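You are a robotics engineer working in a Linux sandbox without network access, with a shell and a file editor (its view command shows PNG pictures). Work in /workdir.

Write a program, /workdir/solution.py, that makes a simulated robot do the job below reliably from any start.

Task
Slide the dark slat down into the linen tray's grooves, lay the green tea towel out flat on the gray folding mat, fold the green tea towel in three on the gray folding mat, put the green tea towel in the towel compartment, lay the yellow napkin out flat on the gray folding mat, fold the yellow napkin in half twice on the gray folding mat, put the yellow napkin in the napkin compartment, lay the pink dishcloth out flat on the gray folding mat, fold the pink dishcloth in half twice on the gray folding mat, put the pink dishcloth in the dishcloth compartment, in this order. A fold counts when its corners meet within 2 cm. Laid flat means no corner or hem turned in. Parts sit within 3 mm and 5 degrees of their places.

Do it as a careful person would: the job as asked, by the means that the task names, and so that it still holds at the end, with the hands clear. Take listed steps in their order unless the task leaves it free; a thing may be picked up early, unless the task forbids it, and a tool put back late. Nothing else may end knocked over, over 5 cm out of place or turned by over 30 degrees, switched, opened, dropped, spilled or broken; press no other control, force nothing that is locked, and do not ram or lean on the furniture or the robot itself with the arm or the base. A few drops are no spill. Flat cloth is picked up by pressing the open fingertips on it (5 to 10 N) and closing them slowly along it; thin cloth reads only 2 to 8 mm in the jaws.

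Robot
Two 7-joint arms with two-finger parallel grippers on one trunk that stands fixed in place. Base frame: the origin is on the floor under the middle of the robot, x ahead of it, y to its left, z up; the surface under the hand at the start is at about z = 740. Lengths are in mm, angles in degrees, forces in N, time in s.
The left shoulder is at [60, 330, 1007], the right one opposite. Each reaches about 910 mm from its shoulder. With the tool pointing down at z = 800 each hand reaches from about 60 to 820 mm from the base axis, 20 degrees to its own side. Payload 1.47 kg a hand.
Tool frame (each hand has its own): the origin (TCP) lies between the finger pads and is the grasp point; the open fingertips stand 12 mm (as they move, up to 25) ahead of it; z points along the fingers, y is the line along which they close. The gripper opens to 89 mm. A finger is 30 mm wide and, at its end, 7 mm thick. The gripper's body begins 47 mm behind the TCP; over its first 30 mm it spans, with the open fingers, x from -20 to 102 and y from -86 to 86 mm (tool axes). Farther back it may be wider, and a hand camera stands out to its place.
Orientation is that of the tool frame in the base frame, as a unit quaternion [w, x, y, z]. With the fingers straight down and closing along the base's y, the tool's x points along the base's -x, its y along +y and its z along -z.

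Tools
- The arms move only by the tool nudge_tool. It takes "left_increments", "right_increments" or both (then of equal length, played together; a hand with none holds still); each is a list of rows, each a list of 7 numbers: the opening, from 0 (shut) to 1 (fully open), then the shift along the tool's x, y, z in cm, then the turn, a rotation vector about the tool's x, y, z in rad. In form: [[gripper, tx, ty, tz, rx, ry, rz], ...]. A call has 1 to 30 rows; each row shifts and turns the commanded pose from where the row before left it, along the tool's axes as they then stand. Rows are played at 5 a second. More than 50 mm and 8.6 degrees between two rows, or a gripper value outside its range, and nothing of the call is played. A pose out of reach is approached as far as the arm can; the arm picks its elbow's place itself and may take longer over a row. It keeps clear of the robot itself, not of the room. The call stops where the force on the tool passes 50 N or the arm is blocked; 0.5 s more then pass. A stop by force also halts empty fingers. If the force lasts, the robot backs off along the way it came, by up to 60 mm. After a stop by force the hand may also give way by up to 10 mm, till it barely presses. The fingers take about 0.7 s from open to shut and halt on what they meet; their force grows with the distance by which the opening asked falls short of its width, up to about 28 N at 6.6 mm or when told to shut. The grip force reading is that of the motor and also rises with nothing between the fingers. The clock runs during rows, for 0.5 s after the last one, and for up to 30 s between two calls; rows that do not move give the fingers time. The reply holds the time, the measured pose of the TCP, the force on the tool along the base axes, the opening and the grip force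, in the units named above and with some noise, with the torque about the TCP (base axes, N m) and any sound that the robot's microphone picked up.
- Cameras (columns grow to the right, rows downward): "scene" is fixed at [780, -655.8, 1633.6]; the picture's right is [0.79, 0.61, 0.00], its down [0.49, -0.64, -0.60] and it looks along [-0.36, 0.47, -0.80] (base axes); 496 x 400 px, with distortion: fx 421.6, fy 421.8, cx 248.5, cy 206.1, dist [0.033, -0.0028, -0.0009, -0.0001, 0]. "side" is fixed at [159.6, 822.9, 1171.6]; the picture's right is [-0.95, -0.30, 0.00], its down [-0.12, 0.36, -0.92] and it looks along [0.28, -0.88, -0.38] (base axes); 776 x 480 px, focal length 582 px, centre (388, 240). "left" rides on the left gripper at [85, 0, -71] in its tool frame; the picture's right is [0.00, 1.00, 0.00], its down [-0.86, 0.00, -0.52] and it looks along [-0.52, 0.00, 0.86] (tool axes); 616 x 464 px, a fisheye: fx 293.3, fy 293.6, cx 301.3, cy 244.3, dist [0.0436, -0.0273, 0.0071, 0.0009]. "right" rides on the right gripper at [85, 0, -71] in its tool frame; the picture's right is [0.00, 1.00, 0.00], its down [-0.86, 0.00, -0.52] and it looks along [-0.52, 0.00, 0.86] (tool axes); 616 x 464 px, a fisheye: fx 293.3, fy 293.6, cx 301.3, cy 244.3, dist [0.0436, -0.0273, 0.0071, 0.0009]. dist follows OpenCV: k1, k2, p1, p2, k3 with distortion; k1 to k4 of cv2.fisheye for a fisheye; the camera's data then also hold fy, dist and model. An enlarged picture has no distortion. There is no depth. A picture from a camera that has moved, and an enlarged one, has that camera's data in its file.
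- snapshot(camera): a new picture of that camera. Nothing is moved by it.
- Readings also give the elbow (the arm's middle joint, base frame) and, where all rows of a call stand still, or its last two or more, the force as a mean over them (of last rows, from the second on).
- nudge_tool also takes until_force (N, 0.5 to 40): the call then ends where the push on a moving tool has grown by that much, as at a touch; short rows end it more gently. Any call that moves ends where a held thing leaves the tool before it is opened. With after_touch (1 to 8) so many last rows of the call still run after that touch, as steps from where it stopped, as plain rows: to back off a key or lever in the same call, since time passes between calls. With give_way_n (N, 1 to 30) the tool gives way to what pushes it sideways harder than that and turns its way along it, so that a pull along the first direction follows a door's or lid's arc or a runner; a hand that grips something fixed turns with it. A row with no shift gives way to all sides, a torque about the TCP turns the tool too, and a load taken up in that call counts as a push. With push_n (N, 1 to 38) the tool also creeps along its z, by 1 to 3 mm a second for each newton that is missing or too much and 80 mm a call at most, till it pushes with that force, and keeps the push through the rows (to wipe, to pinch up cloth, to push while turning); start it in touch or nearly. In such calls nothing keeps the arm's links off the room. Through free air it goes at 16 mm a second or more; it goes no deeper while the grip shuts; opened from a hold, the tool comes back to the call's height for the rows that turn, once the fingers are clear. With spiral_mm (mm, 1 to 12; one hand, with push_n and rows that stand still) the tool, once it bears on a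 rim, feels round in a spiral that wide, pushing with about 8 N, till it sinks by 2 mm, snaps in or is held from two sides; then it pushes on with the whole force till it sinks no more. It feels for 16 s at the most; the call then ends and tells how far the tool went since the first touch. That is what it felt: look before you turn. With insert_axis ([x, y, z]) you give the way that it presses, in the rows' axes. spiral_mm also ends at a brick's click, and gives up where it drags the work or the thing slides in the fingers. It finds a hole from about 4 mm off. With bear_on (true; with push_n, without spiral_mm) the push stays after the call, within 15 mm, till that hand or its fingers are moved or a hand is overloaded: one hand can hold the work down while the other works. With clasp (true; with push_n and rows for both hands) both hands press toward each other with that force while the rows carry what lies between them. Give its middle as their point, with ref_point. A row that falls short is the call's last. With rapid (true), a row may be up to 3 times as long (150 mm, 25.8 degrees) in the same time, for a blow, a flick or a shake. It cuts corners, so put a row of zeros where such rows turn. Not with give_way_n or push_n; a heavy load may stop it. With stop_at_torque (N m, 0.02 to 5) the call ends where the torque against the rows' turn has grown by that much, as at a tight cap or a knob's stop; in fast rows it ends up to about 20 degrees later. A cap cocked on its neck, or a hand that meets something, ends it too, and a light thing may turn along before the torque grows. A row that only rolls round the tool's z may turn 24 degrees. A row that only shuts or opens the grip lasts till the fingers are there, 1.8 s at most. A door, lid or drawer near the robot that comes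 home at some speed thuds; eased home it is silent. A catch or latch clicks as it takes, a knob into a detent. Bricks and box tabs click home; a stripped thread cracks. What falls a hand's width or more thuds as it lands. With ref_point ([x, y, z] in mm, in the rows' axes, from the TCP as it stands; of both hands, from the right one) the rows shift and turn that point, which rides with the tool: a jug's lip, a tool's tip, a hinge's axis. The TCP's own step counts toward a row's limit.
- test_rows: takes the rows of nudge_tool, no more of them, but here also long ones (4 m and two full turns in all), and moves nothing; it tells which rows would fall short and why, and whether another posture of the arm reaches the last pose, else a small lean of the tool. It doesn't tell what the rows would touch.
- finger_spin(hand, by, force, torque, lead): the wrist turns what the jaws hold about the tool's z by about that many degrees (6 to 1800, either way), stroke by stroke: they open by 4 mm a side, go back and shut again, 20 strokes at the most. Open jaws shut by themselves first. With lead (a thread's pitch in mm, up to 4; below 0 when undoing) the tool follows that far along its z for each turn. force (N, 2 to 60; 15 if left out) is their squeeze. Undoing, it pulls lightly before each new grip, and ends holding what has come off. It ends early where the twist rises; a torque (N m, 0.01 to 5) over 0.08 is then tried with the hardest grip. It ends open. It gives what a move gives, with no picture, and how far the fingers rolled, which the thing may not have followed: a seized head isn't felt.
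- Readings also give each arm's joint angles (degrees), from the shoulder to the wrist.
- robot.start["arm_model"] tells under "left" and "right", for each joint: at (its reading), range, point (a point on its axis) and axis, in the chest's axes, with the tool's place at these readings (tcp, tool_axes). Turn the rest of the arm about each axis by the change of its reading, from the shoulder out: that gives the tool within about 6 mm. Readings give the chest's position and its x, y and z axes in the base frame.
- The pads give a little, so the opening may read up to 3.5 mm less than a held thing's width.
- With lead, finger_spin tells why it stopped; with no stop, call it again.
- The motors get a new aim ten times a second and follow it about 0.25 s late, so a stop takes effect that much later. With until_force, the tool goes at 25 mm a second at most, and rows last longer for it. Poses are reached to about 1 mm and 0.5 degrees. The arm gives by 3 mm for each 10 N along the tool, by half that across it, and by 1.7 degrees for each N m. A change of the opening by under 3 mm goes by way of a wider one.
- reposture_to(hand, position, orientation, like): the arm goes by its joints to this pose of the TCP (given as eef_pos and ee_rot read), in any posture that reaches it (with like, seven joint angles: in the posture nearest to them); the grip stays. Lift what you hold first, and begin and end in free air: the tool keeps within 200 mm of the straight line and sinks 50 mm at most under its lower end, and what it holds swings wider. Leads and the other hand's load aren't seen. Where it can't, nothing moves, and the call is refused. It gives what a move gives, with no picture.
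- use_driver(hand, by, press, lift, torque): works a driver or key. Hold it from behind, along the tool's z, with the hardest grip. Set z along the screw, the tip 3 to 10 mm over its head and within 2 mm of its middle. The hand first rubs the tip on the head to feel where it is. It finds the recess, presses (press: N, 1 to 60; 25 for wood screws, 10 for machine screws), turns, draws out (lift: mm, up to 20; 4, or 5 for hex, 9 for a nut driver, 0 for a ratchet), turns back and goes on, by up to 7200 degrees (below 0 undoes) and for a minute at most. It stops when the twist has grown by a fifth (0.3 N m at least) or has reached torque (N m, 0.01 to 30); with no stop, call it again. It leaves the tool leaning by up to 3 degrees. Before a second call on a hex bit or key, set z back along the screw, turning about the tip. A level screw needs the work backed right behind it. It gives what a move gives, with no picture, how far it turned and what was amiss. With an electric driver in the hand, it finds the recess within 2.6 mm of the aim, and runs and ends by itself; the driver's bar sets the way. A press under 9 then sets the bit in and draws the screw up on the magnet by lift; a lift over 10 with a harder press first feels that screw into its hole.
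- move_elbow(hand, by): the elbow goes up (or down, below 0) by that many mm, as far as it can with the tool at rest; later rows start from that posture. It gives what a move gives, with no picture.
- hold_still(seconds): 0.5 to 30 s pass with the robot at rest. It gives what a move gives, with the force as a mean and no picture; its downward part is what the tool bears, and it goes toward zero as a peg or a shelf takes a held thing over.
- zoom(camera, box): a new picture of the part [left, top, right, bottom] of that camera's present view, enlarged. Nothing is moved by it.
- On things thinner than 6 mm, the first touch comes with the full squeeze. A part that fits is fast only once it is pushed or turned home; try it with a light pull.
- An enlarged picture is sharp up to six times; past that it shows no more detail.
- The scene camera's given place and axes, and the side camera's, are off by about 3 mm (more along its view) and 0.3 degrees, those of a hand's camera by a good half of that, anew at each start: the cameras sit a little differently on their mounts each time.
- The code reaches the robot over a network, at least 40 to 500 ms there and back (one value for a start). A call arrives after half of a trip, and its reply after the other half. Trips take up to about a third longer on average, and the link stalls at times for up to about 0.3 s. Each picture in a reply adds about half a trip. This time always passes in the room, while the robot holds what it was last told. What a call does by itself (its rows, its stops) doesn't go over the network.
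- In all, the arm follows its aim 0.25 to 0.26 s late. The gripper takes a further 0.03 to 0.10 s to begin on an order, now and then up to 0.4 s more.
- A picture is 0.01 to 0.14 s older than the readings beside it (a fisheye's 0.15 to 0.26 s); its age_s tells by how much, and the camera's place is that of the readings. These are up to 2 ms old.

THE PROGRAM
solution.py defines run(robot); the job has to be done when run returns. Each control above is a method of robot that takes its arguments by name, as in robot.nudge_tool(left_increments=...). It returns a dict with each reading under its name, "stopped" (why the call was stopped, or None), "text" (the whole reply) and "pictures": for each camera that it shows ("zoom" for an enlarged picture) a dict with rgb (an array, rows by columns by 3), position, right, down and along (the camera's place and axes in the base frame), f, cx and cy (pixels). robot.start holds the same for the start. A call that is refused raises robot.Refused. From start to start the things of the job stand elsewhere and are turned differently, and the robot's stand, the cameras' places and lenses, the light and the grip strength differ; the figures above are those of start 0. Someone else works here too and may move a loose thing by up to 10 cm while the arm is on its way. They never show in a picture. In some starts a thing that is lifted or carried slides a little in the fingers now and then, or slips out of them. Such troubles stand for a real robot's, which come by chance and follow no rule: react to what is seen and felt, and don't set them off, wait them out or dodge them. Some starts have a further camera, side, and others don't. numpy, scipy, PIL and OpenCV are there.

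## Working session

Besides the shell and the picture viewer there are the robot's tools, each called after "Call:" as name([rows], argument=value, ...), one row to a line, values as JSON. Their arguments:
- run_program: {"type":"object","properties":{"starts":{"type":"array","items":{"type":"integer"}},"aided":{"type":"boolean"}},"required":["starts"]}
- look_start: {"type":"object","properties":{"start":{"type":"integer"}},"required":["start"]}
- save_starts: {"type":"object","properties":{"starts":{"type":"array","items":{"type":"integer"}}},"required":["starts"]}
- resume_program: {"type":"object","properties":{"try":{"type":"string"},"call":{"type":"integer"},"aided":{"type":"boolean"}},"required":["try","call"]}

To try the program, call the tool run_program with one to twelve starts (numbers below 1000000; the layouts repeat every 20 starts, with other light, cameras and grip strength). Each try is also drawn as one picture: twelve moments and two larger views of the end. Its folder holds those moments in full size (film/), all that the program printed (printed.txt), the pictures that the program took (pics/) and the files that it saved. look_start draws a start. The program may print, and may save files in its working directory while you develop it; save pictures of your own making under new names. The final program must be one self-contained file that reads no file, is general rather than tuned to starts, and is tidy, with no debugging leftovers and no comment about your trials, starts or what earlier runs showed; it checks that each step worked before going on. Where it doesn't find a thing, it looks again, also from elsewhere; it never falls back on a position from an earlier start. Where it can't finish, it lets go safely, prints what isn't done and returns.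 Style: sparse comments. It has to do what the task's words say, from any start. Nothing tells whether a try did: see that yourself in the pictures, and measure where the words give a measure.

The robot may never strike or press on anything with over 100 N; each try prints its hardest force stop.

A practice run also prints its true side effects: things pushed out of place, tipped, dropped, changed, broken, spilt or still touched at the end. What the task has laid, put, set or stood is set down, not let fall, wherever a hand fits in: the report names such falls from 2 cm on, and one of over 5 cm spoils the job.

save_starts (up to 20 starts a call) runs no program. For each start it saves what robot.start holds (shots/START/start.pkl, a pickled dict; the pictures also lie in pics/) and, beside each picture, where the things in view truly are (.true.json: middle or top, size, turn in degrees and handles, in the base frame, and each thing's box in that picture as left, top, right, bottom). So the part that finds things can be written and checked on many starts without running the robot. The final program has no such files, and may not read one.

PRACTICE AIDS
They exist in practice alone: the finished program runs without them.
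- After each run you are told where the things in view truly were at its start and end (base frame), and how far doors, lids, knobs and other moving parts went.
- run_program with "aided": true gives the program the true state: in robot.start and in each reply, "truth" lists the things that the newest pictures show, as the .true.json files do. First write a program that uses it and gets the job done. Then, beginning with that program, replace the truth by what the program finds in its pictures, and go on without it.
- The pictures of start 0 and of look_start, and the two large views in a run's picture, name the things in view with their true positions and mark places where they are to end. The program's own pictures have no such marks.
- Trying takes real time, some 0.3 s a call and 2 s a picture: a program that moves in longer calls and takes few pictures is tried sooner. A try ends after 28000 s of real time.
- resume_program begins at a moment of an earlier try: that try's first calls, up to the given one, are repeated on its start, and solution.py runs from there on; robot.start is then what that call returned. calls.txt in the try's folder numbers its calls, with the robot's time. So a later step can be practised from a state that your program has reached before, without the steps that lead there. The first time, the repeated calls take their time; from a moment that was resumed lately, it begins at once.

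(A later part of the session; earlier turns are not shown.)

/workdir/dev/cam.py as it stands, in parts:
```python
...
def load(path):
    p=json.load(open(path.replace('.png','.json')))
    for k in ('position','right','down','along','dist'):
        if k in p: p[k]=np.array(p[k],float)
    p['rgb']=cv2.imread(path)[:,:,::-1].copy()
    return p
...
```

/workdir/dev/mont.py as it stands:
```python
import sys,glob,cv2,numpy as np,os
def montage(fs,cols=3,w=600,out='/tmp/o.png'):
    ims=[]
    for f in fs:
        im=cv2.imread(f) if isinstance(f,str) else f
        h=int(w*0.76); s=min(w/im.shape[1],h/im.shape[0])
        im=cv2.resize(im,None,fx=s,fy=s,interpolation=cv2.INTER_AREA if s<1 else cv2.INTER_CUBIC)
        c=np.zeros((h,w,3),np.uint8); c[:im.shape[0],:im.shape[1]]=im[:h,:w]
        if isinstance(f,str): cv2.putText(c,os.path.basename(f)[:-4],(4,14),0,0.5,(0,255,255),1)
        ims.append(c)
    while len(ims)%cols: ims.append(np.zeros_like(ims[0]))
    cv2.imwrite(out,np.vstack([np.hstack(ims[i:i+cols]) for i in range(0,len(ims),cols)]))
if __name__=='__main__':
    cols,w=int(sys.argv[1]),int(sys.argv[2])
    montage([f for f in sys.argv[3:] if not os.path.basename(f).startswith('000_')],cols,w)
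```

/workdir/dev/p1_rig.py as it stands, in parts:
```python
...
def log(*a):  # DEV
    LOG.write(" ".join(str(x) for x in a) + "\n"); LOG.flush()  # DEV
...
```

```bash
cd /workdir; ls runs; ls runs/00[1-3]*/pics/*.png | grep -v "000_" | head -70; cat dev/e2.py dev/e3.py | cut -c1-200; cat start0/pics/000_scene.true.json 2>/dev/null | head -5; python3 -c "
import json;d=json.load(open('/workdir/shots/0/pics/000_scene.true.json'));print(json.dumps(d)[:2500])"
```

```text
002_start0
003_start0
004_start1
004_start2
004_start3
005_start0
005_start1
005_start10
005_start11
005_start2
005_start3
005_start4
005_start5
005_start6
005_start7
005_start8
005_start9
006_start0
006_start1
006_start10
006_start11
006_start2
006_start3
006_start4
006_start5
006_start6
006_start7
006_start8
006_start9
007_start5
008_start4
009_start5
010_start0
010_start1
010_start10
010_start11
010_start2
010_start3
010_start4
010_start5
010_start6
010_start7
010_start8
010_start9
011_start0
011_start1
011_start10
011_start11
011_start2
011_start3
011_start4
011_start5
011_start6
011_start7
011_start8
011_start9
runs/002_start0/pics/002_left.png
runs/002_start0/pics/003_right.png
runs/002_start0/pics/004_zoom.png
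runs/002_start0/pics/007_left.png
runs/002_start0/pics/008_right.png
runs/002_start0/pics/010_left.png
runs/002_start0/pics/015_right.png
runs/003_start0/pics/005_right.png
runs/003_start0/pics/008_scene.png
runs/003_start0/pics/009_side.png
runs/003_start0/pics/010_left.png
runs/003_start0/pics/011_right.png
runs/003_start0/pics/015_scene.png
runs/003_start0/pics/016_side.png
runs/003_start0/pics/019_right.png
runs/003_start0/pics/020_side.png
def corners(g,name,cam='scene'):
    g.snap(cam)
    for t in g.truth or []:
        if name in t['name'] and 'corners' in t:
            c=np.array(t['corners']); g.log(name,c.tolist(),t['top_z'],'sides',np.linalg.norm(c-np.roll(c,1,0),axis=1).round().tolist()); return c
def pinch(g,h,xy,yaw,w=45,ztab=740,force=7):
    g.move(**{h:[([xy[0],xy[1],ztab+90],down(yaw),w/89),([xy[0],xy[1],ztab+35],None)]})
    g.move(**{h:([xy[0],xy[1],ztab+10],None)},step=5,until_force=4); g.state(h,'touch')
    g.move(**{h:(None,None,0.,5)},push_n=force); g.state(h,'shut')
def run(robot):
    g=Rig(robot)
    pinch(g,'right',[322,-478],-35)
    g.snap('right')
    g.move(right=[([322,-478,900],None),([380,-350,1250],down(0)),([400,-150,1280],down(0))],left=([400,250,1000],down(-20,40,-90)),step=35)
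    g.state('right','up')
    corners(g,'towel'); g.snap('side'); g.snap('left'); g.snap('right')
    g.move(right=[([400,-280,1220],None),([400,-260,1150],None),([400,0,900],None),([400,120,800],None),([400,200,790],None)],left=[([400,400,1000],down(0))],step=30)
    g.state('right','dragged')
    corners(g,'towel'); g.snap('side')
    g.move(right=[([400,200,772],None),(None,None,0.5,3),([400,200,900],None),([400,-50,1050],None,1.)])
    corners(g,'towel','right'); g.snap('side')
def pinch(g,h,xy,yaw,w=45,ztab=740,press=2.):
    x,y=xy
    g.move(**{h:[([x,y,ztab+90],down(yaw),w/89),([x,y,ztab+32],None),([x,y,ztab+tip(w)+1-press],None,None,2)]},rest=1); g.state(h,'touch')
    z=g.pos(h)[2]
    g.move(**{h:[([x,y,z+1.5],None,18/89,2),([x,y,z+1.0],None,0,2)]},rest=1); g.state(h,'shut')
def cloth(g,name,xy,yaw,h0):
    g.spin(left=180,right=-180)
    g.move(left=([xy[0],xy[1],950],down(yaw)),right=([400,-380,950],down(-270,55,90)))
    pinch(g,'left',xy,yaw)
    g.snap('left')
    g.move(left=[([xy[0],xy[1],900],None),([400,150,1130],down(180)),([400,-50,1160],down(180))],step=45)
    g.state('left','up'); g.state('right')
    corners(g,name,'right'); g.snap('left')
    g.spin(left=90)
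    corners(g,name,'right'); g.snap('left')
    g.move(left=[([400,-200,745+h0+20],None),([400,-60,860],None),([400,100,790],None),([400,150,770],None)],right=[([400,-420,1000],down(-270,20,90)),([400,-200,1000],down(-270))],step=45)
    g.state('left','dragged')
    corners(g,name,'right'); g.snap('left')
def slat(g):
    t=thing(g,'dark slat'); x,y,_=t['centre']; a=t['yaw']
    R=down(a-90,15,a-90)
    g.move(right=[([x,y,900],R,0.4)],left=[([400,300,1000],None)]); g.state('right'); g.snap('right')
    g.move(right=[([x,y,796],R,0.4),(None,None,0.)],rest=1); g.state('right','grip')
    g.move(right=[([x,y,880],R),([600,-100,880],down(0,15,0)),([652,39,850],None)]); g.state('right','over')
    g.move(right=[([652,39,836],None)],rest=1); g.state('right','over')
    g.snap('right'); g.log([t for t in g.truth if 'slat' in t['name']])
    g.robot.zoom(camera='right',box=[230,30,380,180])
    g.move(right=[([652,39,785],None)],step=5,until_force=8); g.state('right','in')
    g.snap('right'); g.log([t for t in g.truth if 'slat' in t['name']])
    for i in range(2):
        g.take(g.robot.nudge_tool(right_increments=[[0,0,0,0,0,0,0]]*2)); g.state('right','still')
    g.move(right=[(None,None,0.4),([640,39,900],None)]); g.snap('right'); g.log([t for t in g.truth if 'slat' in t['name']])
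def run(robot):
    g=Rig(robot); g.log(time.time())
    x=thing(g,'dark slat')['centre'][0]
    if x==500: slat(g)
    elif x==499: cloth(g,'napkin',[399,394],270,350)
    else: cloth(g,'dish',[585,422],225,320)
    g.log(time.time())
{"time_s": 0.0, "things": [{"name": "dark slat", "centre": [469.0, -489.0, 773.0], "size": [8.0, 174.0, 50.0], "yaw": -6.0, "tilt": 0, "foot_top_z": [748.0, 798.0], "box": [141, 294, 210, 365]}, {"name": "green tea towel", "centre": [374.0, -418.0, 758.0], "corners": [[307.0, -489.0, 752.0], [418.0, -513.0, 750.0], [426.0, -357.0, 758.0], [358.0, -313.0, 774.0]], "top_z": 804.0, "box": [126, 243, 205, 328]}, {"name": "gray folding mat", "top": [401.0, -70.0, 743.0], "size": [500.0, 290.0], "yaw": -90.0}, {"name": "towel compartment", "top": [652.0, -314.0, 746.0], "size": [326.0, 172.0], "yaw": -90.0}, {"name": "yellow napkin", "centre": [387.0, 293.0, 759.0], "corners": [[310.0, 293.0, 741.0], [351.0, 198.0, 754.0], [472.0, 328.0, 741.0], [400.0, 419.0, 744.0]], "top_z": 792.0, "box": [304, 99, 368, 132]}, {"name": "napkin compartment", "top": [652.0, -53.0, 746.0], "size": [172.0, 172.0], "yaw": -90.0}, {"name": "pink dishcloth", "centre": [540.0, 346.0, 756.0], "corners": [[517.0, 250.0, 756.0], [596.0, 293.0, 756.0], [603.0, 435.0, 743.0], [529.0, 435.0, 752.0]], "top_z": 789.0, "box": [364, 108, 420, 146]}, {"name": "dishcloth compartment", "top": [652.0, 131.0, 746.0], "size": [172.0, 172.0], "yaw": -90.0}, {"name": "linen tray", "centre": [652.0, -130.0, 761.0], "size": [714.0, 192.0, 42.0], "yaw": -90.0, "tilt": 0, "foot_top_z": [740.0, 782.0], "box": [210, 146, 442, 414]}, {"name": "slat stand", "centre": [469.0, -489.0, 751.0], "size": [50.0, 110.0, 22.0], "yaw": -6.0, "tilt": 0, "foot_top_z": [740.0, 762.0], "box": [154, 308, 206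, 361]}]}
```

```bash
cd /workdir; ls runs/004_start1/pics/*.png; cat runs/004_start1/printed.txt | cut -c1-260 | head -30;  python3 dev/mont.py 3 620 $(ls runs/002_start0/pics/00[2348]_*.png | head -4) $(ls runs/004_start1/pics/*.png | grep -v 000_ | head -5)
```

```text
runs/004_start1/pics/000_left.png
runs/004_start1/pics/000_right.png
runs/004_start1/pics/000_scene.png
runs/004_start1/pics/000_side.png
runs/004_start1/pics/002_right.png
runs/004_start1/pics/008_right.png
runs/004_start1/pics/009_zoom.png
runs/004_start1/pics/011_right.png
runs/004_start1/pics/016_right.png
[0|0.0] 1797870760.8682666
[3|3.0]  right [499.0, -452.7, 898.8] F [0.2, 0.8, -0.1] w 35.6 g 0.1 q [49.5, -3.3, -59.9, 132.9, -23.4, 44.3, -101.4] None
[9|6.3] grip right [501.8, -450.9, 795.3] F [0.9, 0.4, -0.3] w 8.1 g 27.9 q [41.3, 18.9, -51.4, 137.7, 2.1, 23.8, -116.3] None
[18|10.8] over right [648.0, 39.6, 851.3] F [-0.6, -0.5, -0.2] w 0.3 g 22.4 q [53.3, 45.3, -26.6, 79.4, 13.6, 46.8, -152.8] stopped in row 16 (right hand): the held thing left the tool; the commanded pose is now the measured one
[20|12.2] over right [651.8, 39.0, 836.2] F [0.5, -0.5, -0.7] w 0.3 g 22.4 q [52.4, 47.0, -25.8, 79.0, 13.9, 45.4, -152.9] None
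[22|12.2] [{'name': 'dark slat', 'centre': [612.0, -99.0, 773.0], 'size': [8.0, 174.0, 50.0], 'yaw': 0.0, 'tilt': 91, 'foot_top_z': [746.0, 800.0]}]
[30|16.6] in right [652.5, 38.4, 784.6] F [0.4, 0.4, 1.1] w 0.3 g 22.5 q [50.9, 51.5, -23.5, 79.7, 14.3, 40.0, -152.7] None
[32|16.6] [{'name': 'dark slat', 'centre': [612.0, -99.0, 773.0], 'size': [8.0, 174.0, 50.0], 'yaw': 0.0, 'tilt': 91, 'foot_top_z': [746.0, 800.0]}]
[34|18.7] still right [652.7, 38.4, 784.9] F [-0.4, -0.2, -0.1] w 0.3 g 22.7 q [50.9, 51.5, -23.5, 79.7, 14.3, 40.0, -152.7] None
[37|20.0] still right [652.7, 38.4, 784.9] F [0.3, 0.0, -0.2] w 0.3 g 22.5 q [50.9, 51.5, -23.5, 79.7, 14.3, 40.0, -152.7] None
[42|22.3] [{'name': 'dark slat', 'centre': [612.0, -99.0, 773.0], 'size': [8.0, 174.0, 50.0], 'yaw': 0.0, 'tilt': 91, 'foot_top_z': [746.0, 800.0]}]
[42|22.3] 1797870802.5822177
```

View /tmp/o.png

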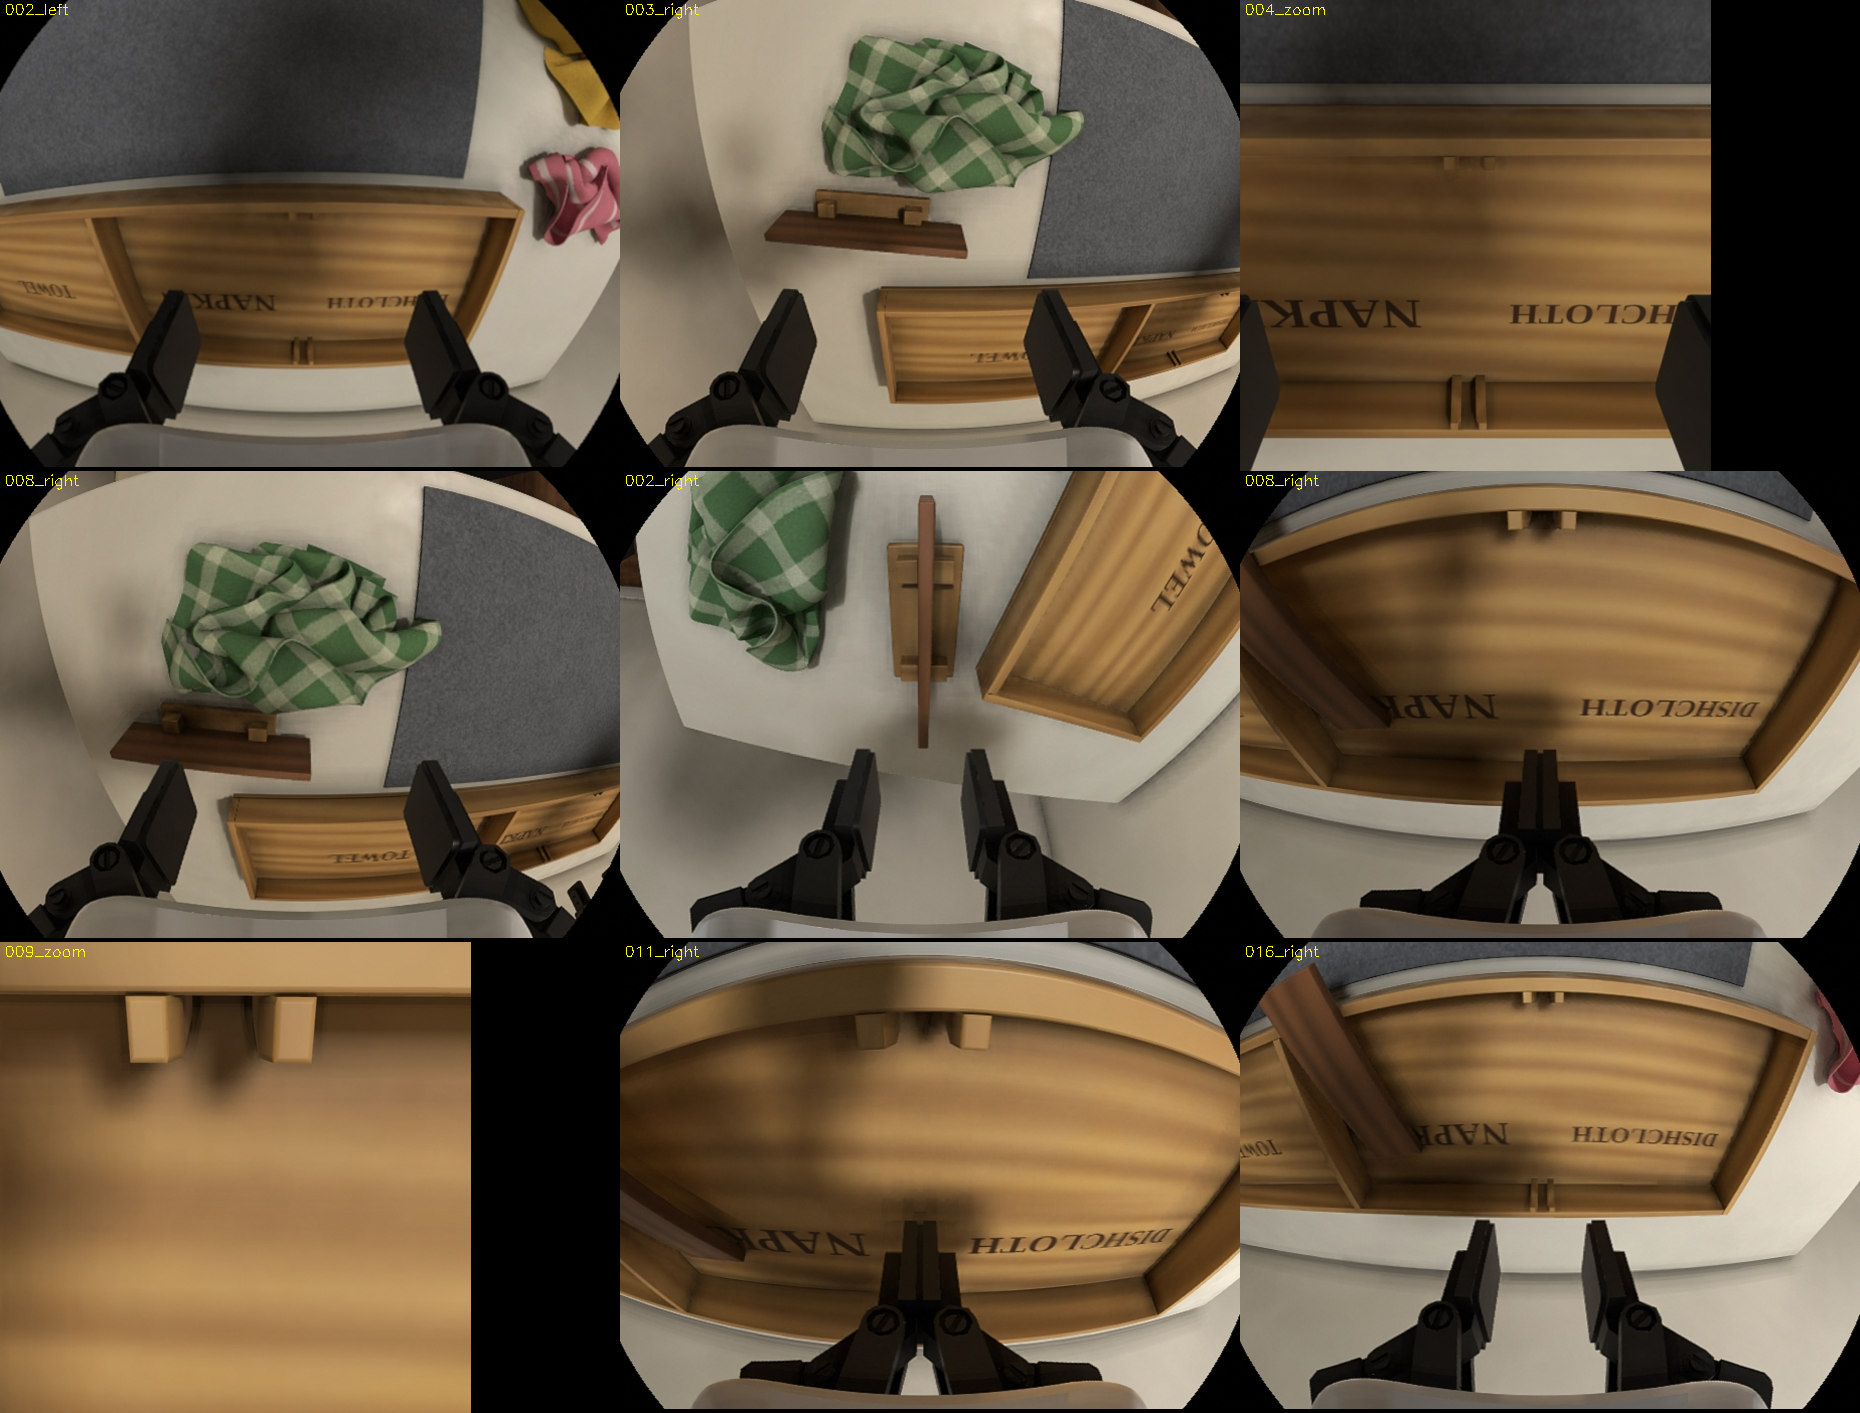

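```bash
cd /workdir; python3 - <<'E'
import re,glob,numpy as np
rows=[]
for f in sorted(glob.glob('runs/011_*/log.txt')):
    L=open(f).read().split('\n')
    for i,l in enumerate(L):
        if i and L[i-1].startswith('PRESS') and l.startswith('  ') and ' n6 ' in l:
            for m in re.finditer(r'([lr]) \[(.*?)\] err \[(.*?)\] F \[(.*?)\] w ([\d.]+) q \[(.*?)\]',l):
                p=eval(m[2]);e=eval(m[3]);F=eval(m[4]);q=eval(m[6])
                r=np.hypot(p[0]-60,p[1]-(330 if m[1]=='l' else -330))
                rows.append((round(r),q[3],q[2],F[2],e[2],float(m[5]),'passed' in l,p[4],p[5]))
rows.sort()
for r in rows[:22]: print(r)
a=np.array([r[:6] for r in rows if not r[6]])
for lo in range(240,700,60):
    s=a[(a[:,0]>=lo)&(a[:,0]<lo+60)]
    if len(s): print(lo,len(s),s[:,3].mean().round(1),s[:,3].max(),s[:,4].mean().round(1))
E
sed -n '/LOOK 1/,$p' runs/011_start9/log.txt | grep -v "^LOOK" | awk '{print}' | grep -n "F \[-\?[0-9][0-9]\+\.\|F \[-\?[4-9]\." | cut -c1-250
```

```text
(198, 181, -41, 14.5, 3.2, 2.8, False, 0, 0)
(238, 174, -44, 1.6, 4.7, 3.0, True, 0, 0)
(240, 173, -39, 0.1, 2.0, 2.3, True, 0, 0)
(247, 173, -35, 11.3, 2.6, 3.3, False, 0, 0)
(252, 172, 3, 1.7, 3.7, 10.0, True, 0, 0)
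(253, 173, 1, 6.4, 2.1, 9.7, True, 0, 0)
(255, 172, 4, 2.3, 3.6, 2.7, True, 0, 0)
(256, 171, -23, 2.7, 2.8, 2.4, True, 0, 0)
(260, 171, -18, 10.1, 2.6, 4.2, False, 0, 0)
(263, 168, -62, 1.6, 6.0, 3.0, True, 0, 0)
(273, 168, -25, 10.3, 1.9, 3.5, False, 0, 0)
(276, 168, -21, 8.4, 4.2, 3.7, False, 0, 0)
(281, 167, -30, 5.9, 3.6, 3.2, False, 0, 0)
(306, 156, -90, 11.8, 3.8, 4.2, False, 0, 0)
(308, 156, -90, 13.0, 5.0, 8.0, False, 0, 0)
(308, 159, -84, 5.3, 3.4, 2.2, False, 0, 0)
(311, 161, 32, 8.8, 1.5, 4.1, False, 0, 0)
(317, 168, 43, 10.4, 1.9, 8.1, False, 9, 4)
(323, 158, 56, 0.2, 1.1, 3.0, True, 0, 0)
(330, 158, 53, 0.8, -0.1, 2.8, True, 0, 0)
(333, 157, -15, 12.8, 3.4, 2.9, False, 0, 0)
(333, 157, 49, 30.1, 2.9, 4.0, False, 0, 0)
240 5 9.2 11.3 3.0
300 24 10.2 30.1 3.4
360 16 8.4 11.3 3.4
420 19 7.6 10.9 3.1
480 24 7.6 10.5 4.0
540 8 8.0 10.0 4.0
600 4 6.8 8.8 4.6
660 1 7.2 7.2 4.9
```

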